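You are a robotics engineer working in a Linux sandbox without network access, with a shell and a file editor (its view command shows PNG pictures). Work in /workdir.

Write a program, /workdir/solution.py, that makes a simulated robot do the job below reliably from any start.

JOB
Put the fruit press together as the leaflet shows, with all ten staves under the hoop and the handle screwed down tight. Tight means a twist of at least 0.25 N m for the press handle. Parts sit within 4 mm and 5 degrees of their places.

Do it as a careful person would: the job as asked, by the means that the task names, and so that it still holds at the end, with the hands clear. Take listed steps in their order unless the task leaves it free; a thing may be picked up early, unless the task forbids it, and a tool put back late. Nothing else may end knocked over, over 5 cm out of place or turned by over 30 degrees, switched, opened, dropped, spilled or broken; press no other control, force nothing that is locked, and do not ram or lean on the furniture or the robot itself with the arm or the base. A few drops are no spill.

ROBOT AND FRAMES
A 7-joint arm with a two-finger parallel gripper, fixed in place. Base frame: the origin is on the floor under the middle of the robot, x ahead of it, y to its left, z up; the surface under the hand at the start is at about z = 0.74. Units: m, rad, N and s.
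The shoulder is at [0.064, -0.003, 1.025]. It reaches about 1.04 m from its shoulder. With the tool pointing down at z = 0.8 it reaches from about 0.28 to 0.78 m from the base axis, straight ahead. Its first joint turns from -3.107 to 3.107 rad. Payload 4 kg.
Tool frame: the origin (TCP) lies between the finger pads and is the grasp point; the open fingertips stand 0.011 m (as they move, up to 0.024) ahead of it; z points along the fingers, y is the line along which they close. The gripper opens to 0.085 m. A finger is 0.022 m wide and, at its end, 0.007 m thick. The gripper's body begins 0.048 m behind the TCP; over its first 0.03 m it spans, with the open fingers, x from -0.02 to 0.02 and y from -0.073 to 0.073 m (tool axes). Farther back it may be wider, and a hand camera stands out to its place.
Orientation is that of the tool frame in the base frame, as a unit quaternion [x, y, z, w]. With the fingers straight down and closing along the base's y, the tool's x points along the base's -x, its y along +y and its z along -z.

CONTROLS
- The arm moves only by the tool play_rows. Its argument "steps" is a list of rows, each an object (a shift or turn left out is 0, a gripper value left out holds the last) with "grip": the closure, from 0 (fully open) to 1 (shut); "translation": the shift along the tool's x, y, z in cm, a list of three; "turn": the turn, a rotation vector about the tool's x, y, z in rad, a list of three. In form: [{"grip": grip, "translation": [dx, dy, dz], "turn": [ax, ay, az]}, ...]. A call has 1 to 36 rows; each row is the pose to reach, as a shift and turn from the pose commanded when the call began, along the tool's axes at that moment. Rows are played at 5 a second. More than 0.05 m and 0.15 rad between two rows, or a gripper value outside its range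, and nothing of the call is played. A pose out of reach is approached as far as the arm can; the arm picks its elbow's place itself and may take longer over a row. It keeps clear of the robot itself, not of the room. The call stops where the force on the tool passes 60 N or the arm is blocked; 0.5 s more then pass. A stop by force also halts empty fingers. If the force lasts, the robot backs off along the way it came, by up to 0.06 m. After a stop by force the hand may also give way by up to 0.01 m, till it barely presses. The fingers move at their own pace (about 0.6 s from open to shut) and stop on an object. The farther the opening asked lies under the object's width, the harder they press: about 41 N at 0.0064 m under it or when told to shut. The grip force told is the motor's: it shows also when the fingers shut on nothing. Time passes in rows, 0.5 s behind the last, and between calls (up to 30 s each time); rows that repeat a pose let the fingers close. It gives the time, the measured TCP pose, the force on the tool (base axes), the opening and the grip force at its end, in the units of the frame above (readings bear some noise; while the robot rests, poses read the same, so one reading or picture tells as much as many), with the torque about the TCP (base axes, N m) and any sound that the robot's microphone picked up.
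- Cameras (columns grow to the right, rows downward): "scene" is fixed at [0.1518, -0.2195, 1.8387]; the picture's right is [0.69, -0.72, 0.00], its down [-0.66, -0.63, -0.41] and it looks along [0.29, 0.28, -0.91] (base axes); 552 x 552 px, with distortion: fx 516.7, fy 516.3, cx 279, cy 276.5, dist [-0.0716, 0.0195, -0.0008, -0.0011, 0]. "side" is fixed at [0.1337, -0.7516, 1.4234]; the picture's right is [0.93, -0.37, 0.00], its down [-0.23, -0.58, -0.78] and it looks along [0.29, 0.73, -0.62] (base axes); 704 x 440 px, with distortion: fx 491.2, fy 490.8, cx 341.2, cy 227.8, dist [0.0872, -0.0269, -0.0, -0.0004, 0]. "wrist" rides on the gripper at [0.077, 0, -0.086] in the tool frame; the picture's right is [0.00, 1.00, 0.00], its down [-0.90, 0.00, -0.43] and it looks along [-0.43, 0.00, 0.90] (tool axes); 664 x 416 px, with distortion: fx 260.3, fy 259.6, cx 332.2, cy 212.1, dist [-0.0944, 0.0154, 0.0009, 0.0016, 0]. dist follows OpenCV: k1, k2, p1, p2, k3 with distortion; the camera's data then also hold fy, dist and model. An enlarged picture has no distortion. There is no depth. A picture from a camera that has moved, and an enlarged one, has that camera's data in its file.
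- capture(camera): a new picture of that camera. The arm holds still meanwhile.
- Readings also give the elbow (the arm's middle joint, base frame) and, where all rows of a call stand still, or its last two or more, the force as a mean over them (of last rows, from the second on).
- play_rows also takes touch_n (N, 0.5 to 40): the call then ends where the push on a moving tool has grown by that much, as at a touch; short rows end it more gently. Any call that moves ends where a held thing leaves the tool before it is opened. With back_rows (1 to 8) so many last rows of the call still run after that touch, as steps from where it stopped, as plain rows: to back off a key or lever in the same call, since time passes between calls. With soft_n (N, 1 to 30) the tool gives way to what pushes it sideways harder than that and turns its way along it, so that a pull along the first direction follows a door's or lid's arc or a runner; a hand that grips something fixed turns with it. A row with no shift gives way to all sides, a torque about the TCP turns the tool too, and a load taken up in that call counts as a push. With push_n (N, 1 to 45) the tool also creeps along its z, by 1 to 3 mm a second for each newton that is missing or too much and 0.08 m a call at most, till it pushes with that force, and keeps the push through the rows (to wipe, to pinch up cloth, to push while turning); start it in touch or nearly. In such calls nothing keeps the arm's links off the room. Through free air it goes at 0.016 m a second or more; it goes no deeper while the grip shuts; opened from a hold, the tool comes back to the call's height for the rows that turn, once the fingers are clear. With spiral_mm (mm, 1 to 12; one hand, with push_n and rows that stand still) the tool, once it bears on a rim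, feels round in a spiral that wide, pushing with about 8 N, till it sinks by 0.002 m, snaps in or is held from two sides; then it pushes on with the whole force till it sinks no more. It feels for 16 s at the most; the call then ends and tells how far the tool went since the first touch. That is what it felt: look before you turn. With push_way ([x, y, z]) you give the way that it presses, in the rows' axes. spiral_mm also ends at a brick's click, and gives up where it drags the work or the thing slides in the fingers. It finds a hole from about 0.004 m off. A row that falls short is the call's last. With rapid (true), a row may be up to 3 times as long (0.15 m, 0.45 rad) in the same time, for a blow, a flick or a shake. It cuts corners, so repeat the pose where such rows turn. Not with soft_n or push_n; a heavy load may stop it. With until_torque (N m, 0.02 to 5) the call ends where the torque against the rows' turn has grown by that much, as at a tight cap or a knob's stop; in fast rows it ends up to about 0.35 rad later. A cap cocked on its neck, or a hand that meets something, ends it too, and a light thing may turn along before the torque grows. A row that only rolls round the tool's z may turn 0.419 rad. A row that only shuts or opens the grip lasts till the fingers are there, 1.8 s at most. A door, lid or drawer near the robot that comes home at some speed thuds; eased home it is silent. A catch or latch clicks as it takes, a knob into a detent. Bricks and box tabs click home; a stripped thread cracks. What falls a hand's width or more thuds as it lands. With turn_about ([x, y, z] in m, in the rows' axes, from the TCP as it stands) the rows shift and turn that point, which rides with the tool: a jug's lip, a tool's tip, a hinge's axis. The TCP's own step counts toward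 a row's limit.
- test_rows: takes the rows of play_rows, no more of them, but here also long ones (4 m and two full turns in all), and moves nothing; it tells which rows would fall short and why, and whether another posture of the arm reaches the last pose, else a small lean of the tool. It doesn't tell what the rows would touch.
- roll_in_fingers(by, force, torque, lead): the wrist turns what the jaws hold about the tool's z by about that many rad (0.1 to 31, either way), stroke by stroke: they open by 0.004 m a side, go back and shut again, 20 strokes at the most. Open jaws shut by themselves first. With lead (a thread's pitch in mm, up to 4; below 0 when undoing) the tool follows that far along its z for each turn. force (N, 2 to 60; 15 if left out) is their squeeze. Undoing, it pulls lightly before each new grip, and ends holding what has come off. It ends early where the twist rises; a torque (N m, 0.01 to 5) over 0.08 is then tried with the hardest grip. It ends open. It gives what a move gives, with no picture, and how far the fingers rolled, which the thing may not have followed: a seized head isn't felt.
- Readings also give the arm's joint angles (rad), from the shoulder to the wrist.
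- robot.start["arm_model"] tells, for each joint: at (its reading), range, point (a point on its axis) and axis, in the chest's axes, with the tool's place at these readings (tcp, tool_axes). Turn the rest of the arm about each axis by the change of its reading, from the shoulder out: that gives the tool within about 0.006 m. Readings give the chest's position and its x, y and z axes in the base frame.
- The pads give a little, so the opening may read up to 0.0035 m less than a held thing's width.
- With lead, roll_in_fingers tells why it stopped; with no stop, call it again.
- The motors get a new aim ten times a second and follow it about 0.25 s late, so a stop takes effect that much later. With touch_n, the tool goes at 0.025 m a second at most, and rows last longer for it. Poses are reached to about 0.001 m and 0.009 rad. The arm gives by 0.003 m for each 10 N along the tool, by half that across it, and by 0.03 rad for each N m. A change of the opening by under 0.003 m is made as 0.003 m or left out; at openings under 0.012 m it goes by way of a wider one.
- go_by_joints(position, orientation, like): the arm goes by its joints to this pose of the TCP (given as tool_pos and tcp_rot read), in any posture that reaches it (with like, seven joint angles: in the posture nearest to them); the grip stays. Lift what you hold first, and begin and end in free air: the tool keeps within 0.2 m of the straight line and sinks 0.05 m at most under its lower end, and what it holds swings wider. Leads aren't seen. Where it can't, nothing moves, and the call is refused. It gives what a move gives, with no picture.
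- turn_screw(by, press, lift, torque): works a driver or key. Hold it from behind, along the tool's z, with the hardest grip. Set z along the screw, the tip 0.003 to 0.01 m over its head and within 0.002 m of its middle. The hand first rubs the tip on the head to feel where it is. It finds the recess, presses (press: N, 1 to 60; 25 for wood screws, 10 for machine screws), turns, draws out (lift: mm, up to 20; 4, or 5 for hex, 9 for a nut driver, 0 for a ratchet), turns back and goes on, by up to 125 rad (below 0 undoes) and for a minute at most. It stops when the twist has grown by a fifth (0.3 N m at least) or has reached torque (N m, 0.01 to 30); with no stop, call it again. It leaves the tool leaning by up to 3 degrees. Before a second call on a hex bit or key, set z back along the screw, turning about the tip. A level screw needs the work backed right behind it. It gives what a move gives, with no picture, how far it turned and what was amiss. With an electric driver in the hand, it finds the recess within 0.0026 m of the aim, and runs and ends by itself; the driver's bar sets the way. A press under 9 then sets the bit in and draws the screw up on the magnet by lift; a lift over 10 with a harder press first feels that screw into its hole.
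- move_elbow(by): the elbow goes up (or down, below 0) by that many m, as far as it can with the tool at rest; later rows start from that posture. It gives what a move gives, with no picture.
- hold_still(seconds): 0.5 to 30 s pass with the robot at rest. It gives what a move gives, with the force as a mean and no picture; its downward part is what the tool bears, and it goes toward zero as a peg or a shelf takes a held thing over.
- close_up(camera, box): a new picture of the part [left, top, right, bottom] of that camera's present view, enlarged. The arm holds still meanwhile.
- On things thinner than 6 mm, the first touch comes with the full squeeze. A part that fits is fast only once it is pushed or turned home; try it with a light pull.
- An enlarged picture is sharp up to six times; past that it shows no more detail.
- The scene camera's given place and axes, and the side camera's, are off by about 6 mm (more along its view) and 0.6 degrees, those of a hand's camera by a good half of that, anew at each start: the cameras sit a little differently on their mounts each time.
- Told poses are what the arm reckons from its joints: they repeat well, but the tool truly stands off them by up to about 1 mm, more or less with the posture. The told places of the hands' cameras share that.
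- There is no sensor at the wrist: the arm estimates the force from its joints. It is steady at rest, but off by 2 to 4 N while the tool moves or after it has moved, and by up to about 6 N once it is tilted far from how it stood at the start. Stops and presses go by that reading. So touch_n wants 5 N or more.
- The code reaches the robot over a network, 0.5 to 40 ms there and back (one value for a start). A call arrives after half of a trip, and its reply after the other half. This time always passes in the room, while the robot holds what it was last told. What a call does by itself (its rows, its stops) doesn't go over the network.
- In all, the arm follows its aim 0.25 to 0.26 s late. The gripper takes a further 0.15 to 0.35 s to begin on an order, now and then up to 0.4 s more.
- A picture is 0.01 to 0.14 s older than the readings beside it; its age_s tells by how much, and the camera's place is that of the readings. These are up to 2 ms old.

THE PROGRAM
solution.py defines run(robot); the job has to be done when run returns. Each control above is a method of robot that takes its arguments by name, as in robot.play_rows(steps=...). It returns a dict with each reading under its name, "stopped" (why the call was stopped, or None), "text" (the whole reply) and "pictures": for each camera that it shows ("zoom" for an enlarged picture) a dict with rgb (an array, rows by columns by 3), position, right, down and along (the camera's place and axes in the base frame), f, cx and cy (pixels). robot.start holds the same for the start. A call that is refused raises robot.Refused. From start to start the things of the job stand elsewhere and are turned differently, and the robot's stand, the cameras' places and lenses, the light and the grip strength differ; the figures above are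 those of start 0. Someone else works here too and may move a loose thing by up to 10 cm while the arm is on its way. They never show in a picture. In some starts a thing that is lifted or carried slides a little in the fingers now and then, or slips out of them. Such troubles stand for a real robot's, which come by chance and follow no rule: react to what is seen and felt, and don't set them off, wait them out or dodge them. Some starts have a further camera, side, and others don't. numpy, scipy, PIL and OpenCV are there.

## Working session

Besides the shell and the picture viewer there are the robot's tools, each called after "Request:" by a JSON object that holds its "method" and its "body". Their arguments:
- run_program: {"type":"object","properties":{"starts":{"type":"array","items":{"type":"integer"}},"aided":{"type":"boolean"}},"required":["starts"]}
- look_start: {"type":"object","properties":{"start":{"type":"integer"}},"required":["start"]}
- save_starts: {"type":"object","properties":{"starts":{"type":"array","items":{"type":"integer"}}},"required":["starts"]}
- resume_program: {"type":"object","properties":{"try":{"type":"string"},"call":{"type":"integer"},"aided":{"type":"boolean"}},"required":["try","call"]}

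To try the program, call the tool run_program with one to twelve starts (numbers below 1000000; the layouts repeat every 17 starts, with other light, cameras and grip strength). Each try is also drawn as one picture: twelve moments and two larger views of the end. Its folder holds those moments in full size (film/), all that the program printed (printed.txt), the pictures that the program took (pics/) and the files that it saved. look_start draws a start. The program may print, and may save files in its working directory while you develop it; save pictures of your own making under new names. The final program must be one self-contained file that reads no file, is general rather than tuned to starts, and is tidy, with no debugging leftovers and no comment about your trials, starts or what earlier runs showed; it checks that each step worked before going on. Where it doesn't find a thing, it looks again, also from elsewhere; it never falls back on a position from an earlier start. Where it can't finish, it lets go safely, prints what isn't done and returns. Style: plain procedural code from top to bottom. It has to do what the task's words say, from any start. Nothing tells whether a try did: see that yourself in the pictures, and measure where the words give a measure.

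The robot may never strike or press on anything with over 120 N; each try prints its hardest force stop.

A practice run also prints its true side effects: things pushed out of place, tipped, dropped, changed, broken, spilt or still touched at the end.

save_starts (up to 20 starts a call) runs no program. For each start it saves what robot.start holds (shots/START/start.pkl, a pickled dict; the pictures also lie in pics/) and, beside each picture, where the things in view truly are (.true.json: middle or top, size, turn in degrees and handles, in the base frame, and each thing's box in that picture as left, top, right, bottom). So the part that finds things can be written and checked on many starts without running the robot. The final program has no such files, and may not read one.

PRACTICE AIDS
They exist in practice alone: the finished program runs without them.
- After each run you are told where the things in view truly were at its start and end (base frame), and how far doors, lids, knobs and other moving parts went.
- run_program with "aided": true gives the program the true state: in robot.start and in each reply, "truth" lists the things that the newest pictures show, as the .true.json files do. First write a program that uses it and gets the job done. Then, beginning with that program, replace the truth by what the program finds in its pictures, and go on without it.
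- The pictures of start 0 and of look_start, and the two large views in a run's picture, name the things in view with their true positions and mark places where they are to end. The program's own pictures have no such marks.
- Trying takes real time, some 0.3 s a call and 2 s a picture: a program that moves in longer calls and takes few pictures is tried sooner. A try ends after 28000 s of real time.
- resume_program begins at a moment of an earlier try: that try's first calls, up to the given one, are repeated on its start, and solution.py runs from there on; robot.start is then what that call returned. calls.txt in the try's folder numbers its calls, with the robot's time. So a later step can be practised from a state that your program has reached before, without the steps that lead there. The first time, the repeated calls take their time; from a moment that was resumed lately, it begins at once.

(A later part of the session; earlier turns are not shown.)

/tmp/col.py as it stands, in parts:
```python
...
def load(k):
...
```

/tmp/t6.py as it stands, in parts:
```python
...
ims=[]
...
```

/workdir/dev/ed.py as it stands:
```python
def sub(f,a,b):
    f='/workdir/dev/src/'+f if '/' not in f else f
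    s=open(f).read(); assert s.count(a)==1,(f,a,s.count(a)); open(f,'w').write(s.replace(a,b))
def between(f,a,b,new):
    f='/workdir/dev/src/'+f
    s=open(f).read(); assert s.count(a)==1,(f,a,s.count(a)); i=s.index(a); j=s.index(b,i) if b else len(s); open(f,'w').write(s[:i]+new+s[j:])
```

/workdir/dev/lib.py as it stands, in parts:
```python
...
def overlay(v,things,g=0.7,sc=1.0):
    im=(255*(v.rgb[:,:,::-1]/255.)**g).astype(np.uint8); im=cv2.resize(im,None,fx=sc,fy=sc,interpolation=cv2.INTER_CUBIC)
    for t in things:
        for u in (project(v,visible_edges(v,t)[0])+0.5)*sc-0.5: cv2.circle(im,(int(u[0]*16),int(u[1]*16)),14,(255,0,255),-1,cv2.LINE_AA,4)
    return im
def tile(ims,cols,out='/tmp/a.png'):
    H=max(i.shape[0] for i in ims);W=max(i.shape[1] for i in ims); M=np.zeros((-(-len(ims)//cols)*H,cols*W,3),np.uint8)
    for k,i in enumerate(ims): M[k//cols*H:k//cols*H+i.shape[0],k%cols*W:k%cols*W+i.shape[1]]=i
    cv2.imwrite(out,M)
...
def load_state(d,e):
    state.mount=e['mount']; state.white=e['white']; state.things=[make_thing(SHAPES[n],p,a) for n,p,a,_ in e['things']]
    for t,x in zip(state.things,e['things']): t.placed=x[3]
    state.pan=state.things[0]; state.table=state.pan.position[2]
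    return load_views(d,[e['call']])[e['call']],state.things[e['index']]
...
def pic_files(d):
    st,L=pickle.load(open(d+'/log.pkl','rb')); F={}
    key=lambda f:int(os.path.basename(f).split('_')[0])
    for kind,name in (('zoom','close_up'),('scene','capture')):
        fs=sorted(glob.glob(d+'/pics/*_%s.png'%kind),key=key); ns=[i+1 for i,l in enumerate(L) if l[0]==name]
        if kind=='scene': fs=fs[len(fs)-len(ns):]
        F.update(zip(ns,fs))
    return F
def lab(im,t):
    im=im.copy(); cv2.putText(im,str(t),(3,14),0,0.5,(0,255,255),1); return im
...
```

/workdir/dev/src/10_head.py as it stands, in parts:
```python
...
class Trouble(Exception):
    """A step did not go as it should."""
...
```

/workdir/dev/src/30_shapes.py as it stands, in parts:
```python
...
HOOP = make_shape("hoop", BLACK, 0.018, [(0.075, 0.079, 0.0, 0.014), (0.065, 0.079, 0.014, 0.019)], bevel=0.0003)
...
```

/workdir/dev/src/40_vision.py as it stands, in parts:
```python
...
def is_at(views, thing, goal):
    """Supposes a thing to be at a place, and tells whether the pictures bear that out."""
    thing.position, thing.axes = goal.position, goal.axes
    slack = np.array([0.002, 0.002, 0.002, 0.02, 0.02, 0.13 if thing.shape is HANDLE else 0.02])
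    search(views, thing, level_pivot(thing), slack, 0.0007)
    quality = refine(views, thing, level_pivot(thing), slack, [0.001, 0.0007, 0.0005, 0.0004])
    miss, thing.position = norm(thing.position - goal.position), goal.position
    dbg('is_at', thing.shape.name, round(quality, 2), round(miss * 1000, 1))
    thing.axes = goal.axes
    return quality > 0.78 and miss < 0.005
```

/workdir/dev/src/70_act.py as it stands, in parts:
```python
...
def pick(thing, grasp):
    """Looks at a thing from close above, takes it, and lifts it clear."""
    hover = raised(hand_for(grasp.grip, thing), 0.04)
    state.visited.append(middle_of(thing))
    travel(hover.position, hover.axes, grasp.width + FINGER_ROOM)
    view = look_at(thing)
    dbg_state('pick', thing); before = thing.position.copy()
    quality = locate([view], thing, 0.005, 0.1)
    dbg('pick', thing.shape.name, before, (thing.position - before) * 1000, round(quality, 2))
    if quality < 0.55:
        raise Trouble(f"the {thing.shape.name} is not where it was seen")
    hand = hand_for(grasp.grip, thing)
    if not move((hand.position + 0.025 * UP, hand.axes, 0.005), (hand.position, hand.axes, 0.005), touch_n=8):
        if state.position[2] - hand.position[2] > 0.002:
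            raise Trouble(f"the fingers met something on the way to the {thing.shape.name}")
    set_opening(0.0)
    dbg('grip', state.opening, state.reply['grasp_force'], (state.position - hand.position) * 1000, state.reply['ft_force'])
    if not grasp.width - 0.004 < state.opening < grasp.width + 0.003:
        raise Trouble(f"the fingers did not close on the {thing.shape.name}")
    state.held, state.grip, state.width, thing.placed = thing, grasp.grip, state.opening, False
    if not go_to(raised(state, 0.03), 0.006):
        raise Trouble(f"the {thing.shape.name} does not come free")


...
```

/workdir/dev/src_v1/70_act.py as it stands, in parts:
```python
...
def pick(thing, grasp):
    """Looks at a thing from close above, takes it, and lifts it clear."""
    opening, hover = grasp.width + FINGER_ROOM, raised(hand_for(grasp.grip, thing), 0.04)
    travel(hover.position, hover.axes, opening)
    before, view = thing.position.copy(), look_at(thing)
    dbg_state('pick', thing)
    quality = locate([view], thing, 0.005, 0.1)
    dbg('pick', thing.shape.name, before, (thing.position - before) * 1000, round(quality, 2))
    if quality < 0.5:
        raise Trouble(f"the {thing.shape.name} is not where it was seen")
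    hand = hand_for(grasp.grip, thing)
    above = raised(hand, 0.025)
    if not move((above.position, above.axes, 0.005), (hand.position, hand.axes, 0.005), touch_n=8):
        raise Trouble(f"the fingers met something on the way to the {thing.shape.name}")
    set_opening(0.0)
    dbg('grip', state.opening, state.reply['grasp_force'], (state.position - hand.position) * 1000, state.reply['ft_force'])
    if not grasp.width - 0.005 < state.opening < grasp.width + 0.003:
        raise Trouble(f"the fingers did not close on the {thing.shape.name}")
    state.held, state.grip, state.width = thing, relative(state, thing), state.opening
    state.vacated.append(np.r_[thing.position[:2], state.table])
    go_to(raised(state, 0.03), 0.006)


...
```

Request:
{"method": "run_program", "body": {"starts": [144,147,149,153,154,156,158,163], "aided": true}}

```text
start 144: the program ran to its end; ended at 671 s after 397 calls; force stops 0; side effects: none; picture: runs/025_start144/film.png
truly, at the start (base frame, m): oak stave middle [0.519, 0.218, 0.787], turned -90.0 degrees; oak stave middle [0.67, 0.376, 0.787], turned -20.0 degrees; oak stave middle [0.636, 0.187, 0.787], turned 23.0 degrees; oak stave middle [0.516, 0.505, 0.787], turned 16.0 degrees; oak stave middle [0.476, 0.134, 0.787], turned 35.0 degrees; oak stave middle [0.587, 0.136, 0.787], turned -8.0 degrees; oak stave middle [0.279, 0.096, 0.787], turned 78.0 degrees; oak stave middle [0.376, 0.231, 0.787], turned -148.0 degrees; oak stave middle [0.726, 0.323, 0.787], turned -88.0 degrees; oak stave middle [0.635, 0.415, 0.787], turned 10.0 degrees; drain plate middle [0.493, -0.289, 0.749], turned -84.0 degrees; pressing disc middle [0.75, -0.214, 0.754], turned -90.0 degrees; pressure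 block middle [0.4, 0.514, 0.752], turned -49.0 degrees; pressure block middle [0.725, 0.575, 0.752], turned 18.0 degrees; basket hoop middle [0.776, -0.021, 0.749], turned 153.0 degrees; thrust collar middle [0.726, -0.344, 0.746], turned -118.0 degrees
truly, at the end (base frame, m): oak stave middle [0.522, 0.066, 0.83], turned -90.0 degrees; oak stave middle [0.585, -0.021, 0.83], turned -18.0 degrees; oak stave middle [0.522, -0.065, 0.831], turned 90.0 degrees; oak stave middle [0.459, 0.02, 0.83], turned -18.0 degrees; oak stave middle [0.459, -0.02, 0.83], turned 18.0 degrees; oak stave middle [0.484, 0.053, 0.831], turned -54.0 degrees; oak stave middle [0.483, -0.053, 0.83], turned 54.0 degrees; oak stave middle [0.56, 0.053, 0.83], turned -126.0 degrees; oak stave middle [0.585, 0.021, 0.83], turned -162.0 degrees; oak stave middle [0.561, -0.053, 0.83], turned -54.0 degrees; drain plate middle [0.522, 0.001, 0.808], turned -89.0 degrees; pressing disc middle [0.522, 0.0, 0.831], turned -105.0 degrees; pressure block middle [0.522, 0.0, 0.857], turned -103.0 degrees; pressure block middle [0.522, -0.001, 0.881], turned 75.0 degrees; basket hoop middle [0.522, -0.001, 0.873], turned 153.0 degrees; thrust collar middle [0.522, 0.0, 0.899], turned -88.0 degrees
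The press is put together and its handle is tight.
real 1411 cpu 127 MB 365

start 147: the program ran to its end; ended at 719 s after 434 calls; force stops 0; side effects: none; picture: runs/025_start147/film.png
truly, at the start (base frame, m): oak stave middle [0.525, -0.045, 0.787], turned -82.0 degrees; oak stave middle [0.604, 0.362, 0.787], turned -173.0 degrees; oak stave middle [0.39, 0.285, 0.787], turned -19.0 degrees; oak stave middle [0.57, 0.321, 0.787], turned 100.0 degrees; oak stave middle [0.412, 0.337, 0.787], turned -120.0 degrees; oak stave middle [0.368, -0.038, 0.787], turned -101.0 degrees; oak stave middle [0.703, -0.055, 0.787], turned -31.0 degrees; oak stave middle [0.444, -0.135, 0.787], turned 102.0 degrees; oak stave middle [0.463, 0.048, 0.787], turned -180.0 degrees; oak stave middle [0.779, -0.084, 0.787], turned -177.0 degrees; drain plate middle [0.557, -0.402, 0.749], turned -142.0 degrees; pressing disc middle [0.598, -0.554, 0.754], turned 0.0 degrees; pressure block middle [0.62, 0.441, 0.752], turned 109.0 degrees; pressure block middle [0.353, 0.193, 0.752], turned -22.0 degrees; basket hoop middle [0.875, -0.239, 0.749], turned 33.0 degrees; thrust collar middle [0.73, -0.388, 0.746], turned -19.0 degrees
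truly, at the end (base frame, m): oak stave middle [0.572, -0.134, 0.83], turned -90.0 degrees; oak stave middle [0.611, -0.253, 0.83], turned 126.0 degrees; oak stave middle [0.51, -0.179, 0.831], turned -18.0 degrees; oak stave middle [0.533, -0.147, 0.83], turned 126.0 degrees; oak stave middle [0.61, -0.148, 0.831], turned -126.0 degrees; oak stave middle [0.533, -0.253, 0.831], turned -126.0 degrees; oak stave middle [0.572, -0.265, 0.831], turned -90.0 degrees; oak stave middle [0.51, -0.22, 0.831], turned 18.0 degrees; oak stave middle [0.635, -0.179, 0.83], turned -162.0 degrees; oak stave middle [0.634, -0.221, 0.83], turned 162.0 degrees; drain plate middle [0.572, -0.199, 0.808], turned -141.0 degrees; pressing disc middle [0.573, -0.2, 0.831], turned 1.0 degrees; pressure block middle [0.572, -0.2, 0.881], turned 139.0 degrees; pressure block middle [0.572, -0.2, 0.857], turned -70.0 degrees; basket hoop middle [0.573, -0.199, 0.873], turned 15.0 degrees; thrust collar middle [0.572, -0.201, 0.899], turned -16.0 degrees
Setback: the hoop is not where it was seen.
The press is put together and its handle is tight.
real 1544 cpu 122 MB 365

start 149: the program ran to its end; ended at 857 s after 491 calls; force stops 0; side effects: none; picture: runs/025_start149/film.png
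truly, at the start (base frame, m): oak stave middle [0.76, -0.088, 0.787], turned 135.0 degrees; oak stave middle [0.352, 0.22, 0.787], turned -153.0 degrees; oak stave middle [0.561, -0.124, 0.787], turned -9.0 degrees; oak stave middle [0.717, 0.287, 0.787], turned 158.0 degrees; oak stave middle [0.724, 0.021, 0.787], turned -18.0 degrees; oak stave middle [0.671, 0.096, 0.787], turned -88.0 degrees; oak stave middle [0.588, 0.251, 0.787], turned -98.0 degrees; oak stave middle [0.31, -0.083, 0.787], turned 6.0 degrees; oak stave middle [0.782, 0.097, 0.787], turned -152.0 degrees; oak stave middle [0.766, -0.135, 0.787], turned -111.0 degrees; drain plate middle [0.384, -0.515, 0.749], turned -53.0 degrees; pressing disc middle [0.728, -0.552, 0.754], turned -5.0 degrees; pressure block middle [0.457, 0.087, 0.752], turned -162.0 degrees; pressure block middle [0.617, 0.356, 0.752], turned 124.0 degrees; basket hoop middle [0.896, -0.343, 0.749], turned 146.0 degrees; thrust collar middle [0.362, -0.279, 0.746], turned 14.0 degrees
truly, at the end (base frame, m): oak stave middle [0.611, -0.354, 0.83], turned 126.0 degrees; oak stave middle [0.509, -0.279, 0.83], turned 162.0 degrees; oak stave middle [0.509, -0.32, 0.83], turned 18.0 degrees; oak stave middle [0.611, -0.247, 0.83], turned 54.0 degrees; oak stave middle [0.533, -0.247, 0.83], turned -54.0 degrees; oak stave middle [0.533, -0.353, 0.83], turned -126.0 degrees; oak stave middle [0.572, -0.234, 0.83], turned -90.0 degrees; oak stave middle [0.635, -0.28, 0.83], turned 18.0 degrees; oak stave middle [0.572, -0.366, 0.83], turned -90.0 degrees; oak stave middle [0.635, -0.32, 0.831], turned 163.0 degrees; drain plate middle [0.572, -0.3, 0.808], turned -53.0 degrees; pressing disc middle [0.573, -0.3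, 0.831], turned -22.0 degrees; pressure block middle [0.572, -0.3, 0.857], turned 154.0 degrees; pressure block middle [0.573, -0.3, 0.881], turned 64.0 degrees; basket hoop middle [0.572, -0.301, 0.873], turned -157.0 degrees; thrust collar middle [0.572, -0.3, 0.899], turned 30.0 degrees
Setback: the hoop is not where it was put.
Setback: the hoop is not where it was put.
The press is put together and its handle is tight.
real 1793 cpu 149 MB 373

start 153: the program ran to its end; ended at 821 s after 516 calls; force stops 0; side effects: none; picture: runs/025_start153/film.png
truly, at the start (base frame, m): oak stave middle [0.476, 0.119, 0.787], turned -102.0 degrees; oak stave middle [0.594, 0.093, 0.787], turned 155.0 degrees; oak stave middle [0.658, 0.478, 0.787], turned -50.0 degrees; oak stave middle [0.498, 0.077, 0.787], turned 139.0 degrees; oak stave middle [0.321, 0.097, 0.787], turned -152.0 degrees; oak stave middle [0.343, -0.013, 0.787], turned -26.0 degrees; oak stave middle [0.423, 0.108, 0.787], turned -145.0 degrees; oak stave middle [0.678, 0.128, 0.787], turned 52.0 degrees; oak stave middle [0.356, 0.048, 0.787], turned 109.0 degrees; oak stave middle [0.403, 0.221, 0.787], turned 113.0 degrees; drain plate middle [0.462, -0.344, 0.749], turned 169.0 degrees; pressing disc middle [0.691, -0.235, 0.754], turned -68.0 degrees; pressure block middle [0.27, 0.364, 0.752], turned 20.0 degrees; pressure block middle [0.683, 0.224, 0.752], turned 164.0 degrees; basket hoop middle [0.756, -0.049, 0.749], turned 9.0 degrees; thrust collar middle [0.318, -0.085, 0.746], turned -91.0 degrees
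truly, at the end (base frame, m): oak stave middle [0.561, 0.004, 0.83], turned -126.0 degrees; oak stave middle [0.459, -0.03, 0.83], turned 162.0 degrees; oak stave middle [0.585, -0.071, 0.83], turned -18.0 degrees; oak stave middle [0.56, -0.104, 0.83], turned 126.0 degrees; oak stave middle [0.522, 0.016, 0.83], turned -90.0 degrees; oak stave middle [0.522, -0.115, 0.831], turned -90.0 degrees; oak stave middle [0.584, -0.029, 0.831], turned -162.0 degrees; oak stave middle [0.483, -0.103, 0.83], turned 54.0 degrees; oak stave middle [0.459, -0.07, 0.83], turned 18.0 degrees; oak stave middle [0.484, 0.003, 0.83], turned 126.0 degrees; drain plate middle [0.522, -0.05, 0.808], turned 169.0 degrees; pressing disc middle [0.522, -0.05, 0.831], turned -83.0 degrees; pressure block middle [0.523, -0.05, 0.881], turned -39.0 degrees; pressure block middle [0.522, -0.05, 0.857], turned 127.0 degrees; basket hoop middle [0.522, -0.051, 0.873], turned 9.0 degrees; thrust collar middle [0.522, -0.051, 0.899], turned -90.0 degrees
Setback: the pressing disc is not where it was seen.
Setback: the handle has slipped from the grip.
The press is put together and its handle is tight.
real 1716 cpu 184 MB 365

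start 154: the program ran to its end; ended at 1059 s after 651 calls; force stops 0; side effects: none; picture: runs/025_start154/film.png
truly, at the start (base frame, m): oak stave middle [0.313, 0.121, 0.787], turned 23.0 degrees; oak stave middle [0.342, 0.01, 0.787], turned -72.0 degrees; oak stave middle [0.709, 0.109, 0.787], turned 144.0 degrees; oak stave middle [0.534, 0.508, 0.787], turned -100.0 degrees; oak stave middle [0.597, 0.499, 0.787], turned -158.0 degrees; oak stave middle [0.639, 0.229, 0.787], turned 173.0 degrees; oak stave middle [0.639, 0.377, 0.787], turned -176.0 degrees; oak stave middle [0.714, 0.306, 0.787], turned 110.0 degrees; oak stave middle [0.348, 0.069, 0.787], turned 65.0 degrees; oak stave middle [0.322, 0.349, 0.787], turned -30.0 degrees; drain plate middle [0.43, -0.338, 0.749], turned -107.0 degrees; pressing disc middle [0.697, -0.338, 0.754], turned -151.0 degrees; pressure block middle [0.522, 0.429, 0.752], turned 67.0 degrees; pressure block middle [0.714, 0.435, 0.752], turned 70.0 degrees; basket hoop middle [0.779, -0.102, 0.749], turned -100.0 degrees; thrust collar middle [0.475, -0.453, 0.746], turned -116.0 degrees
truly, at the end (base frame, m): oak stave middle [0.522, -0.034, 0.831], turned 89.0 degrees; oak stave middle [0.459, -0.12, 0.83], turned -162.0 degrees; oak stave middle [0.459, -0.08, 0.83], turned 162.0 degrees; oak stave middle [0.56, -0.047, 0.831], turned 54.0 degrees; oak stave middle [0.522, -0.166, 0.83], turned -90.0 degrees; oak stave middle [0.561, -0.154, 0.83], turned 126.0 degrees; oak stave middle [0.585, -0.121, 0.83], turned 162.0 degrees; oak stave middle [0.584, -0.08, 0.831], turned 18.0 degrees; oak stave middle [0.484, -0.153, 0.831], turned 54.0 degrees; oak stave middle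 [0.484, -0.046, 0.83], turned -54.0 degrees; drain plate middle [0.521, -0.101, 0.808], turned -107.0 degrees; pressing disc middle [0.522, -0.099, 0.831], turned -166.0 degrees; pressure block middle [0.521, -0.1, 0.857], turned 112.0 degrees; pressure block middle [0.523, -0.1, 0.881], turned 87.0 degrees; basket hoop middle [0.521, -0.101, 0.873], turned -83.0 degrees; thrust collar middle [0.523, -0.1, 0.899], turned -88.0 degrees
Setback: the stave has slipped from the grip.
Setback: the stave is not where it was put.
Setback: the hoop has slipped from the grip.
Setback: the handle is not where it was seen.
The press is put together and its handle is tight.
real 2157 cpu 225 MB 393

start 156: the program ran to its end; ended at 702 s after 411 calls; force stops 0; side effects: none; picture: runs/025_start156/film.png
truly, at the start (base frame, m): oak stave middle [0.378, 0.191, 0.787], turned 127.0 degrees; oak stave middle [0.527, 0.098, 0.787], turned -164.0 degrees; oak stave middle [0.667, 0.081, 0.787], turned -10.0 degrees; oak stave middle [0.368, 0.307, 0.787], turned 24.0 degrees; oak stave middle [0.682, 0.401, 0.787], turned -17.0 degrees; oak stave middle [0.738, 0.098, 0.787], turned -91.0 degrees; oak stave middle [0.56, 0.051, 0.787], turned 118.0 degrees; oak stave middle [0.344, 0.42, 0.787], turned -180.0 degrees; oak stave middle [0.516, 0.474, 0.787], turned 157.0 degrees; oak stave middle [0.656, 0.335, 0.787], turned 3.0 degrees; drain plate middle [0.515, -0.299, 0.749], turned 166.0 degrees; pressing disc middle [0.482, -0.451, 0.754], turned 87.0 degrees; pressure block middle [0.654, 0.498, 0.752], turned -8.0 degrees; pressure block middle [0.529, 0.547, 0.752], turned 36.0 degrees; basket hoop middle [0.817, -0.203, 0.749], turned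 -80.0 degrees; thrust collar middle [0.686, -0.326, 0.746], turned -88.0 degrees
truly, at the end (base frame, m): oak stave middle [0.533, -0.047, 0.83], turned 126.0 degrees; oak stave middle [0.509, -0.121, 0.83], turned -162.0 degrees; oak stave middle [0.611, -0.153, 0.83], turned -54.0 degrees; oak stave middle [0.611, -0.047, 0.83], turned 54.0 degrees; oak stave middle [0.635, -0.079, 0.83], turned 18.0 degrees; oak stave middle [0.572, -0.034, 0.83], turned -90.0 degrees; oak stave middle [0.572, -0.166, 0.83], turned 90.0 degrees; oak stave middle [0.509, -0.079, 0.83], turned 162.0 degrees; oak stave middle [0.533, -0.153, 0.83], turned 54.0 degrees; oak stave middle [0.635, -0.121, 0.83], turned -18.0 degrees; drain plate middle [0.572, -0.101, 0.808], turned 166.0 degrees; pressing disc middle [0.572, -0.1, 0.831], turned 87.0 degrees; pressure block middle [0.572, -0.1, 0.881], turned 21.0 degrees; pressure block middle [0.571, -0.1, 0.857], turned -11.0 degrees; basket hoop middle [0.572, -0.099, 0.872], turned -81.0 degrees; thrust collar middle [0.572, -0.1, 0.899], turned -72.0 degrees
The press is put together and its handle is tight.
real 1549 cpu 129 MB 365

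start 158: the program ran to its end; ended at 775 s after 470 calls; force stops 0; side effects: none; picture: runs/025_start158/film.png
truly, at the start (base frame, m): oak stave middle [0.609, 0.405, 0.787], turned -55.0 degrees; oak stave middle [0.343, 0.005, 0.787], turned -45.0 degrees; oak stave middle [0.416, 0.377, 0.787], turned 75.0 degrees; oak stave middle [0.712, 0.421, 0.787], turned 20.0 degrees; oak stave middle [0.636, 0.041, 0.787], turned -118.0 degrees; oak stave middle [0.663, 0.216, 0.787], turned -135.0 degrees; oak stave middle [0.65, 0.09, 0.787], turned 121.0 degrees; oak stave middle [0.529, 0.056, 0.787], turned -15.0 degrees; oak stave middle [0.584, 0.482, 0.787], turned 5.0 degrees; oak stave middle [0.338, 0.394, 0.787], turned -5.0 degrees; drain plate middle [0.518, -0.3, 0.749], turned 19.0 degrees; pressing disc middle [0.735, -0.3, 0.754], turned 135.0 degrees; pressure block middle [0.528, 0.448, 0.752], turned 15.0 degrees; pressure block middle [0.643, 0.305, 0.752], turned 108.0 degrees; basket hoop middle [0.802, -0.073, 0.749], turned -3.0 degrees; thrust collar middle [0.619, -0.474, 0.746], turned 149.0 degrees
truly, at the end (base frame, m): oak stave middle [0.522, -0.034, 0.831], turned -90.0 degrees; oak stave middle [0.561, -0.046, 0.83], turned 54.0 degrees; oak stave middle [0.522, -0.166, 0.83], turned 90.0 degrees; oak stave middle [0.585, -0.08, 0.83], turned 18.0 degrees; oak stave middle [0.484, -0.152, 0.831], turned -126.0 degrees; oak stave middle [0.459, -0.12, 0.83], turned -162.0 degrees; oak stave middle [0.484, -0.047, 0.83], turned 126.0 degrees; oak stave middle [0.561, -0.154, 0.83], turned -54.0 degrees; oak stave middle [0.584, -0.121, 0.83], turned -18.0 degrees; oak stave middle [0.459,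 -0.079, 0.83], turned -18.0 degrees; drain plate middle [0.521, -0.1, 0.808], turned 19.0 degrees; pressing disc middle [0.522, -0.1, 0.831], turned 119.0 degrees; pressure block middle [0.521, -0.1, 0.881], turned -14.0 degrees; pressure block middle [0.523, -0.1, 0.857], turned 124.0 degrees; basket hoop middle [0.522, -0.1, 0.873], turned 26.0 degrees; thrust collar middle [0.523, -0.1, 0.899], turned 164.0 degrees
Setback: the drain plate is not where it was seen.
The press is put together and its handle is tight.
real 1639 cpu 172 MB 365

start 163: the program ran to its end; ended at 713 s after 440 calls; force stops 0; side effects: none; picture: runs/025_start163/film.png
truly, at the start (base frame, m): oak stave middle [0.398, 0.187, 0.787], turned 116.0 degrees; oak stave middle [0.398, 0.058, 0.787], turned -66.0 degrees; oak stave middle [0.404, 0.404, 0.787], turned -118.0 degrees; oak stave middle [0.699, -0.076, 0.787], turned -94.0 degrees; oak stave middle [0.649, 0.056, 0.787], turned 176.0 degrees; oak stave middle [0.793, -0.062, 0.787], turned 18.0 degrees; oak stave middle [0.399, -0.023, 0.787], turned 153.0 degrees; oak stave middle [0.682, 0.249, 0.787], turned -143.0 degrees; oak stave middle [0.6, 0.019, 0.787], turned 33.0 degrees; oak stave middle [0.373, -0.076, 0.787], turned 9.0 degrees; drain plate middle [0.34, -0.35, 0.749], turned 157.0 degrees; pressing disc middle [0.559, -0.336, 0.754], turned 176.0 degrees; pressure block middle [0.341, 0.356, 0.752], turned 88.0 degrees; pressure block middle [0.694, 0.424, 0.752], turned 101.0 degrees; basket hoop middle [0.792, -0.228, 0.749], turned -88.0 degrees; thrust collar middle [0.523, -0.539, 0.746], turned -128.0 degrees
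truly, at the end (base frame, m): oak stave middle [0.483, -0.097, 0.83], turned 126.0 degrees; oak stave middle [0.459, -0.129, 0.83], turned -18.0 degrees; oak stave middle [0.56, -0.097, 0.83], turned -126.0 degrees; oak stave middle [0.522, -0.084, 0.83], turned -89.0 degrees; oak stave middle [0.56, -0.203, 0.83], turned 126.0 degrees; oak stave middle [0.584, -0.17, 0.83], turned -18.0 degrees; oak stave middle [0.522, -0.216, 0.83], turned 90.0 degrees; oak stave middle [0.584, -0.129, 0.83], turned -162.0 degrees; oak stave middle [0.46, -0.17, 0.83], turned 18.0 degrees; oak stave middle [0.483, -0.203, 0.83], turned 54.0 degrees; drain plate middle [0.523, -0.149, 0.808], turned 157.0 degrees; pressing disc middle [0.522, -0.15, 0.831], turned 161.0 degrees; pressure block middle [0.522, -0.15, 0.857], turned 73.0 degrees; pressure block middle [0.522, -0.149, 0.881], turned 72.0 degrees; basket hoop middle [0.523, -0.15, 0.872], turned -102.0 degrees; thrust collar middle [0.523, -0.15, 0.899], turned -111.0 degrees
The press is put together and its handle is tight.
real 1572 cpu 135 MB 365
```

```bash
cd /workdir/dev; for s in 147 149 154; do echo == $s; grep -B4 -E "TROUBLE" ../runs/025_start$s/dbg.txt | grep -v -E "panshift" | cut -c1-150; done; for d in ../runs/025_*; do echo $d elbow $(grep -c move_elbow $d/calls.txt) gbj $(grep -c go_by_joints $d/calls.txt) confirm $(grep -c confirm $d/dbg.txt) $(grep -m1 "stave 0.093" $d/dbg.txt); done
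```

```text
== 147
 82 135.8 is_at stave 0.98 1.6
 82 135.8 SHOVE hoop [ 0.8755 -0.2384  0.7398] [ 0.9715 -0.2664  0.7398] 0.9496214576040509
 82 135.8 plan hoop [ 0.9715 -0.2664  0.7398] 1.01 lean 0.8 0.8 gap 0.0 width 0.014
 86 145.4 pick hoop [ 0.8755 -0.2384  0.7398] [ 0.3691 -5.9147  0.    ] 0.08
 86 145.4 TROUBLE the hoop is not where it was seen [ 0.862  -0.3088  0.8081] 0.0248 None
== 149
 97 183.7 held [-0.3702 -0.2775 -0.3185] [-0.0013  0.003  -0.004 ] [0.81 0.81 0.77 0.71]
 97 183.7 over [0.3628 0.1002 9.6229] [-0.0048 -0.0021 -0.0025]
 98 186.1 down [-0.0067  0.1167  1.4919] [0.0067 0.0021 0.0089] [-2.4, -1.8, 0.0]
101 188.9 is_at hoop 0.7 1.4
101 188.9 TROUBLE the hoop is not where it was put [ 0.9463 -0.3592  0.8174] 0.0232 None
--
417 762.5 held [ 0.2544 -0.0145 -0.2698] [0.0011 0.0001 0.0009] [0.75 0.72 0.67 0.6 ]
417 762.5 over [ 0.5808 -0.0716 18.9427] [-0.0006 -0.0005 -0.003 ]
418 765.5 down [-0.5087 -0.7646  8.1852] [ 0.0026 -0.0006  0.0058] [-2.8, -2.2, 5.5]
421 768.8 is_at hoop 0.74 1.1
421 768.8 TROUBLE the hoop is not where it was put [ 0.6291 -0.3433  0.9465] 0.0237 None
== 154
274 462.9 plan stave press 0.11 lean 0.0 0.0 gap 0.0 width 0.012
278 470.4 pick stave [0.5358 0.5091 0.74  ] [-1.9011 -0.4546  0.    ] 0.99
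280 474.2 grip 0.0121 29.0 [-0.9209 -0.4183 -1.3404] [0.8, -0.2, 0.3]
  [call 282 stopped: stopped in row 7: the held thing left the tool; the commanded pose is now the measured one]
282 477.7 TROUBLE the stave has slipped from the grip [0.4943 0.4685 1.0456] 0.0 thud
--
359 617.5 held [ 0.0176  0.1004 -0.1518] [-0.      0.0005 -0.0005] [0.9  0.86 0.82 0.78]
359 617.5 over [0.0532 0.1208 6.0836] [-0.0015 -0.      0.0028]
360 619.3 down [-0.0468 -0.0792  0.2836] [-0.0015 -0.      0.0028] [1.0, -0.4, 0.6]
363 621.7 is_at stave 0.38 4.0
363 621.7 TROUBLE the stave is not where it was put [ 0.4257 -0.3206  0.8311] 0.041 None
--
511 866.2 plan hoop press 0.31 lean 0.0 0.0 gap 0.002 width 0.014
515 876.4 pick hoop [ 0.781  -0.1032  0.74  ] [-0.8372  1.0706  0.    ] 0.65
517 880.1 grip 0.0148 29.2 [ 1.1212 -0.3136  0.1824] [0.7, -0.2, 1.2]
  [call 518 stopped: stopped in row 6: the held thing left the tool; the commanded pose is now the measured one]
518 881.7 TROUBLE the hoop has slipped from the grip [ 0.7298 -0.0509  0.8039] 0.0 None
--
587 978.0 down [0.3926 0.047  3.4343] [-0.0013 -0.0056  0.0034] [1.2, -0.6, -1.8]
590 980.8 is_at collar 1.0 0.7
590 980.8 plan handle press 0.2 lean 0.0 0.0 gap 0.0 width 0.032
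594 986.5 pick handle [0.6522 0.1296 0.74  ] [-4.4642 -4.4425  0.    ] 0.02
594 986.5 TROUBLE the handle is not where it was seen [0.6519 0.1296 0.8141] 0.0437 None
../runs/025_start144 elbow 4 gbj 1 confirm 0 50 57.4 stave 0.093 [0.92 0.92 0.91 0.91 0.91 0.9 0.88 0.88 0.88 0.88 0.47 0.45]
../runs/025_start147 elbow 1 gbj 0 confirm 0 49 57.5 stave 0.093 [0.93 0.89 0.89 0.88 0.88 0.88 0.88 0.88 0.85 0.85 0.56 0.51]
../runs/025_start149 elbow 3 gbj 2 confirm 7 49 56.5 stave 0.093 [0.91 0.88 0.88 0.88 0.87 0.87 0.84 0.84 0.82 0.81 0.52 0.51]
../runs/025_start153 elbow 2 gbj 0 confirm 1 50 57.6 stave 0.093 [0.89 0.88 0.88 0.85 0.84 0.84 0.83 0.8 0.79 0.77 0.41 0.37]
../runs/025_start154 elbow 5 gbj 0 confirm 19 50 58.7 stave 0.093 [0.91 0.91 0.9 0.9 0.9 0.88 0.88 0.84 0.84 0.83 0.49 0.46]
../runs/025_start156 elbow 1 gbj 1 confirm 0 50 63.7 stave 0.093 [0.86 0.86 0.86 0.85 0.85 0.84 0.83 0.82 0.77 0.73 0.48 0.46]
../runs/025_start158 elbow 3 gbj 0 confirm 0 50 58.1 stave 0.093 [0.9 0.89 0.89 0.88 0.88 0.87 0.86 0.85 0.83 0.81 0.56 0.54]
../runs/025_start163 elbow 2 gbj 0 confirm 0 48 52.5 stave 0.093 [0.9 0.87 0.87 0.85 0.85 0.83 0.8 0.79 0.78 0.75 0.51 0.48]
```

```bash
cd /workdir/dev && for n in hoop stave block collar handle "drain plate" "pressing disc"; do echo "$n pick:" $(cat ../runs/019*/dbg.txt ../runs/02[0-5]*/dbg.txt | grep " pick $n" | awk '{print $NF}' | sort -n | head -12 | tr '\n' ' '); echo "$n is_at:" $(cat ../runs/019*/dbg.txt ../runs/02[0-5]*/dbg.txt | grep -B1 " is_at $n" | grep -A1 " down " | grep is_at | awk '{print $(NF-1)}' | sort -n | head -12 | tr '\n' ' '); done; cat > /tmp/q11.py <<'E'
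exec(open('/workdir/dev/lib.py').read())
d='/workdir/runs/025_start154'
S=pickle.load(open(d+'/states.pkl','rb')); ims=[]
for e in S:
    if 350<e['call']<=363 and e['tag']!='confirm':
        v,t=load_state(d,e); ims.append(lab(overlay(v,[t],sc=0.6),(e['tag'],e['call'])))
F=pic_files(d); ims+=[cv2.resize(cv2.imread(F[n]),(398,250)) for n in (364,365) if n in F]
tile(ims,3)
E
python3 /tmp/q11.py; awk '$1>=340 && $1<=364' ../runs/025_start154/dbg.txt | cut -c1-160 | tail -12
```

```text
hoop pick: 0.08 0.44 0.58 0.59 0.6 0.63 0.63 0.63 0.65 0.67 0.68 0.68
hoop is_at: 0.68 0.7 0.74 0.78 0.78 0.79 0.82 0.84 0.86 0.87 0.87 0.87
stave pick: 0.42 0.65 0.65 0.72 0.74 0.78 0.8 0.83 0.84 0.84 0.85 0.85
stave is_at: 0.37 0.38 0.88 0.88 0.88 0.9 0.9 0.92 0.92 0.92 0.92 0.92
block pick: 0.04 0.06 0.1 0.39 0.87 0.9 0.9 0.91 0.91 0.93 0.93 0.93
block is_at: 0.79 0.79 0.82 0.85 0.87 0.88 0.88 0.89 0.89 0.9 0.9 0.91
collar pick: 0.97 0.98 0.99 0.99 0.99 0.99 0.99 0.99 0.99 0.99 0.99 0.99
collar is_at: 0.96 0.96 0.98 0.98 0.98 0.98 0.99 0.99 0.99 0.99 0.99 0.99
handle pick: 0.02 0.81 0.86 0.87 0.88 0.89 0.89 0.89 0.91 0.91 0.91 0.91
handle is_at: 0.89 0.9 0.9 0.91 0.91 0.94 0.94 0.94 0.94 0.94 0.94 0.94
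drain plate pick: 0.14 0.14 0.19 0.32 0.76 0.77 0.8 0.82 0.82 0.85 0.86 0.87
drain plate is_at: 0.87 0.9 0.9 0.91 0.93 0.93 0.93 0.93 0.93 0.94 0.94 0.94
pressing disc pick: 0.07 0.8 0.81 0.82 0.83 0.85 0.85 0.86 0.87 0.87 0.88 0.89
pressing disc is_at: 0.85 0.86 0.86 0.86 0.87 0.87 0.88 0.89 0.9 0.9 0.91 0.91
341 580.6 over [0.9222 0.4793 5.1945] [-0.0025 -0.0087 -0.0034]
342 582.5 down [0.0614 0.5026 0.5913] [ 0.0019 -0.0003  0.0031] [0.5, 0.7, -0.7]
345 584.6 is_at stave 0.95 0.8
345 584.6 plan stave [ 0.42  -0.32   0.835] 1.25 lean 0.84 0.77 gap 0.0 width 0.032
349 594.3 pick stave [0.6117 0.4936 0.7438] [-0.8576  0.4493  0.    ] 0.65
351 598.5 grip 0.032 28.8 [-0.0119 -0.4217  0.0323] [-0.5, -1.0, -0.1]
356 610.4 held [ 44.5113  -0.7006 -19.5986] [-0.0032 -0.599  -0.0032] [0.52 0.53 0.4  0.75]
359 617.5 held [ 0.0176  0.1004 -0.1518] [-0.      0.0005 -0.0005] [0.9  0.86 0.82 0.78]
359 617.5 over [0.0532 0.1208 6.0836] [-0.0015 -0.      0.0028]
360 619.3 down [-0.0468 -0.0792  0.2836] [-0.0015 -0.      0.0028] [1.0, -0.4, 0.6]
363 621.7 is_at stave 0.38 4.0
363 621.7 TROUBLE the stave is not where it was put [ 0.4257 -0.3206  0.8311] 0.041 None
```

View /tmp/a.png

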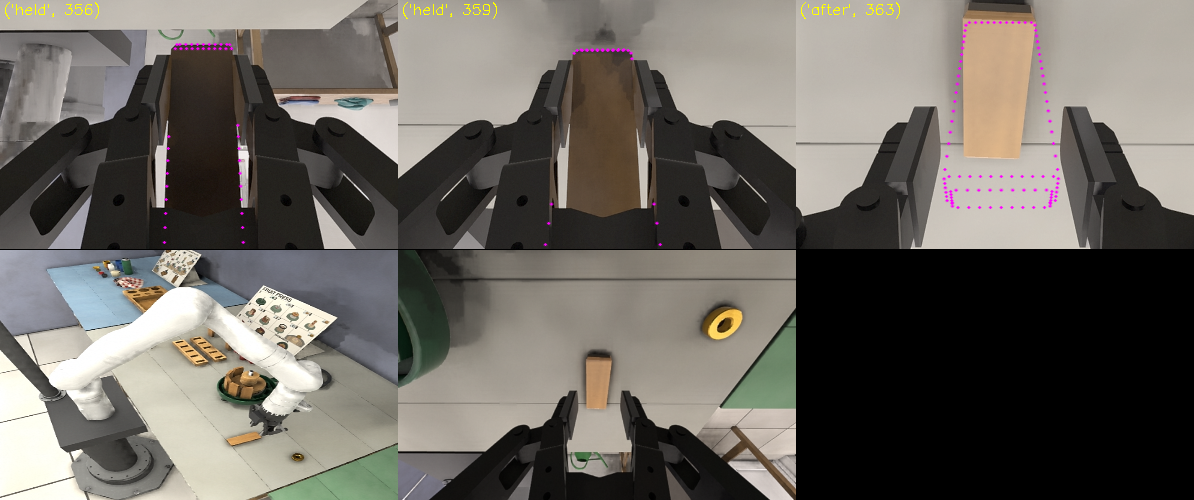

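```bash
cd /workdir/dev && for d in ../runs/01[6-9]* ../runs/02[0-5]*; do [ -f $d/dbg.txt ] && awk -v d=$d '/is_at hoop/{ if (prev !~ / down /) print substr(d,9), $0} {prev=$0}' $d/dbg.txt; done | awk '{print $1,$6,$7}' | tr '\n' ';'; echo; for d in ../runs/019* ../runs/02[0-5]*; do [ -f $d/dbg.txt ] && grep -m1 "hoop 0.018" $d/dbg.txt | sed 's/.*0.018//' ; done | sort | head -12 | tr '\n' ' '; echo; grep -h "pick hoop" ../runs/019*/dbg.txt ../runs/023*/dbg.txt | cut -c10-120
```

```text
020_start129 0.5 4.2;020_start129 0.42 2.5;020_start129 0.41 4.0;020_start129 0.43 3.1;020_start129 0.43 2.5;020_start129 0.38 2.3;020_start129 0.42 3.1;020_start129 0.41 3.0;020_start131 0.46 4.1;020_start131 0.48 3.3;020_start131 0.47 3.0;025_start149 0.93 0.6;
 [0.77]  [0.78]  [0.82]  [0.83]  [0.83]  [0.83]  [0.84]  [0.85 0.2  0.19]  [0.85]  [0.85]  [0.85]  [0.85] 
 pick hoop [ 0.9323 -0.1145  0.7408] [-0.7622  0.5916  0.    ] 0.8
 pick hoop [ 0.8572 -0.1629  0.7395] [-0.9694 -0.213   0.    ] 0.68
 pick hoop [ 0.8673 -0.1827  0.7405] [-1.0131 -0.139   0.    ] 0.74
 pick hoop [ 0.7574 -0.0491  0.7403] [-0.8572 -0.6321  0.    ] 0.82
 pick hoop [ 0.7805 -0.1034  0.7403] [-0.7752  0.3814  0.    ] 0.87
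 pick hoop [ 0.8365 -0.2049  0.7404] [-1.2181 -0.0023  0.    ] 0.8
 pick hoop [ 0.8177 -0.2013  0.7402] [ 0.8464 -0.4169  0.    ] 0.6
 pick hoop [ 0.8679 -0.0465  0.74  ] [0.4976 0.42   0.    ] 0.63
 pick hoop [ 0.8034 -0.0716  0.7404] [-0.5165 -0.2706  0.    ] 0.74
 pick hoop [ 0.7783 -0.0198  0.7412] [-0.1903  0.4975  0.    ] 0.87
 pick hoop [ 0.9321 -0.1164  0.7391] [-0.6068  1.4736  0.    ] 0.75
 pick hoop [ 0.8548 -0.1651  0.7404] [0.094  1.0196 0.    ] 0.86
 pick hoop [ 0.8682 -0.1813  0.74  ] [-0.4951  0.5753  0.    ] 0.84
 pick hoop [ 0.7559 -0.0493  0.7408] [0.6809 0.5952 0.    ] 0.69
 pick hoop [ 0.7786 -0.1018  0.74  ] [0.7469 0.1457 0.    ] 0.75
 pick hoop [ 0.8358 -0.2044  0.7397] [-0.5825  0.5613  0.    ] 0.83
 pick hoop [ 0.8158 -0.205   0.7401] [0.2841 0.4837 0.    ] 0.71
 pick hoop [ 0.8678 -0.0443  0.7404] [-0.7668 -0.0533  0.    ] 0.87
```

```bash
cd /workdir/dev && python3 - <<'E'
exec(open('ed.py').read())
sub('40_vision.py','return quality > 0.78 and miss < 0.005','return quality > (0.62 if thing.shape is HOOP else 0.78) and miss < 0.005')
sub('70_act.py','''    if quality < 0.55:
        raise Trouble(f"the {thing.shape.name} is not where it was seen")''','''    if quality < 0.5:
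        raise Trouble(f"the {thing.shape.name} is not where it was seen")''')
E
for d in ../runs/023_*; do echo $d; grep -E " twist |stopped.*torque" $d/dbg.txt | tail -4 | cut -c1-170; done | head -50; cat ../runs/019*/dbg.txt ../runs/023*/dbg.txt | grep " twist " | awk '{print $NF}' | sort | uniq -c; sed -n 1,12p ../runs/023_start138/printed.txt
```

```text
../runs/023_start127
  [call 401 stopped: stopped in row 7: the torque grew by the amount asked; the commanded pose is now the measured one]
401 692.2 twist [-0.0001 -0.0016  0.1975] -0.8011138617685409 [-0.18, 0.28, -0.36] [1.0, 2.0, 1.2] 0.0307 None
  [call 402 stopped: stopped in row 3: the torque grew by the amount asked; the commanded pose is now the measured one]
402 693.2 twist [ 0.     -0.0017  0.1975] -0.8252740762953835 [-0.31, 0.12, -0.16] [-0.4, 2.4, 1.0] 0.0307 None
../runs/023_start133
  [call 436 stopped: stopped in row 9: the torque grew by the amount asked; the commanded pose is now the measured one]
436 762.8 twist [-0.0003  0.0008  0.1966] -1.1082900526608794 [-0.36, 0.05, -0.16] [1.2, 1.1, 1.1] 0.0317 None
  [call 437 stopped: stopped in row 4: the torque grew by the amount asked; the commanded pose is now the measured one]
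437 764.0 twist [-0.0003  0.0009  0.1966] -1.1604574917284813 [-0.2, 0.07, -0.2] [0.2, 0.2, 1.7] 0.0317 None
../runs/023_start134
  [call 415 stopped: stopped in row 10: the torque grew by the amount asked; the commanded pose is now the measured one]
415 712.5 twist [ 0.0014 -0.0001  0.1976] -1.525542744218126 [0.19, -0.27, -0.31] [-1.9, -0.3, 2.3] 0.0316 None
  [call 416 stopped: stopped in row 3: the torque grew by the amount asked; the commanded pose is now the measured one]
416 713.5 twist [ 0.0014 -0.0001  0.1976] -1.5538237441767289 [-0.02, -0.4, -0.22] [-1.1, 0.3, 1.5] 0.0316 None
../runs/023_start135
  [call 514 stopped: stopped in row 7: the torque grew by the amount asked; the commanded pose is now the measured one]
514 906.7 twist [-0.0009 -0.0004  0.1958] -1.0894176752048095 [-0.44, 0.2, 0.0] [0.0, 2.4, 3.0] 0.0313 None
  [call 515 stopped: stopped in row 11: the torque grew by the amount asked; the commanded pose is now the measured one]
515 909.8 twist [-0.0008 -0.0004  0.1949] -1.4632473984243652 [-0.27, -0.04, -0.22] [-0.1, 1.2, 1.7] 0.0315 None
../runs/023_start136
  [call 392 stopped: stopped in row 11: the torque grew by the amount asked; the commanded pose is now the measured one]
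392 674.9 twist [0.0004 0.0005 0.1942] -1.3254142373330697 [0.34, 0.03, -0.14] [1.7, -1.1, 0.1] 0.0317 None
  [call 393 stopped: stopped in row 3: the torque grew by the amount asked; the commanded pose is now the measured one]
393 676.0 twist [0.0002 0.0009 0.1942] -1.3482338469002748 [0.4, -0.03, 0.15] [1.2, -0.7, 0.0] 0.0317 None
../runs/023_start137
  [call 421 stopped: stopped in row 7: the torque grew by the amount asked; the commanded pose is now the measured one]
421 768.3 twist [ 0.001  -0.0006  0.1972] -0.979208094961285 [0.17, 0.03, 0.04] [0.0, -1.3, 0.3] 0.0308 None
  [call 422 stopped: stopped in row 13: the torque grew by the amount asked; the commanded pose is now the measured one]
422 772.2 twist [ 0.0004 -0.0015  0.1961] -1.4179057301407694 [-0.01, 0.01, 0.05] [-1.2, -0.9, -1.4] 0.032 None
../runs/023_start138
  [call 398 stopped: stopped in row 14: the torque grew by the amount asked; the commanded pose is now the measured one]
398 696.7 twist [ 0.     -0.0023  0.197 ] -1.0489541656755372 [-0.04, 0.22, -0.5] [0.3, 0.7, -1.0] 0.0307 None
  [call 399 stopped: stopped in row 3: the torque grew by the amount asked; the commanded pose is now the measured one]
399 697.8 twist [ 0.0001 -0.0025  0.197 ] -1.0660854510393825 [0.04, 0.24, -0.19] [-0.7, -0.8, 0.8] 0.0307 None
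../runs/023_start139
  [call 400 stopped: stopped in row 10: the torque grew by the amount asked; the commanded pose is now the measured one]
400 701.3 twist [0.0014 0.0001 0.1953] -1.2598222603069023 [0.27, 0.25, -0.25] [1.4, -2.0, -0.2] 0.0316 None
  [call 401 stopped: stopped in row 4: the torque grew by the amount asked; the commanded pose is now the measured one]
401 702.5 twist [0.0013 0.0011 0.1954] -1.3214199236588922 [0.37, 0.14, -0.2] [0.3, -2.3, 0.2] 0.0316 None
../runs/023_start140
  [call 451 stopped: stopped in row 10: the torque grew by the amount asked; the commanded pose is now the measured one]
451 765.2 twist [-0.0008  0.0001  0.1957] -1.2725961163642265 [0.11, 0.06, -0.31] [0.5, 0.3, 1.2] 0.0317 None
  [call 452 stopped: stopped in row 4: the torque grew by the amount asked; the commanded pose is now the measured one]
452 766.4 twist [-0.0007 -0.001   0.1958] -1.3298032725658893 [0.08, 0.06, 0.0] [-0.2, 0.1, 1.9] 0.0317 None
    181 None
The press is put together and its handle is tight.
real 2335 cpu 108 MB 297
```

```bash
cd /workdir/dev && cat build.py && python3 build.py final && wc /workdir/solution.py && python3 lint.py; ls /workdir/runs | tail -5
```

```text
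import sys,glob,re
# build.py [final | extra files...]
s=''.join(open(f).read() for f in sorted(glob.glob('/workdir/dev/src/*.py')))
if sys.argv[1:]==['final']:
    s=''.join(l for l in s.splitlines(True) if not l.lstrip().startswith(('dbg(','dbg_')))
    s=s.rstrip()+'\n'
else:
    s+=''.join(open(f).read() for f in sys.argv[1:])+open('/workdir/dev/hook.py').read()
open('/workdir/solution.py','w').write(s); compile(s,'solution.py','exec'); print(len(s.splitlines()),'lines')
1554 lines
 1554  8753 74703 /workdir/solution.py
unused local half_x in rectangle
unused local half_y in rectangle
unused local height in rectangle
unused local middle in rectangle
unused local height in circle
unused local middle in table_colour
unused local slope in find_leaflet
unused local least in accept
unused local rim in map_clutter
unused local function in in_batches
unused local top in holds
unused local radius in holds
unused local bottom in holds
unused local width in holds
unused local thickness in holds
unused local sideways in holds
unused local shape in on_press
unused local height in goals_on_press
unused local limits in goals_on_press
unused local cost in goals_on_table
unused local rolls in goals_on_table
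unused local tree in plan_drag
unused local goals in fit_part
unused globals set()
state never set set()
long lines []
025_start153
025_start154
025_start156
025_start158
025_start163
```

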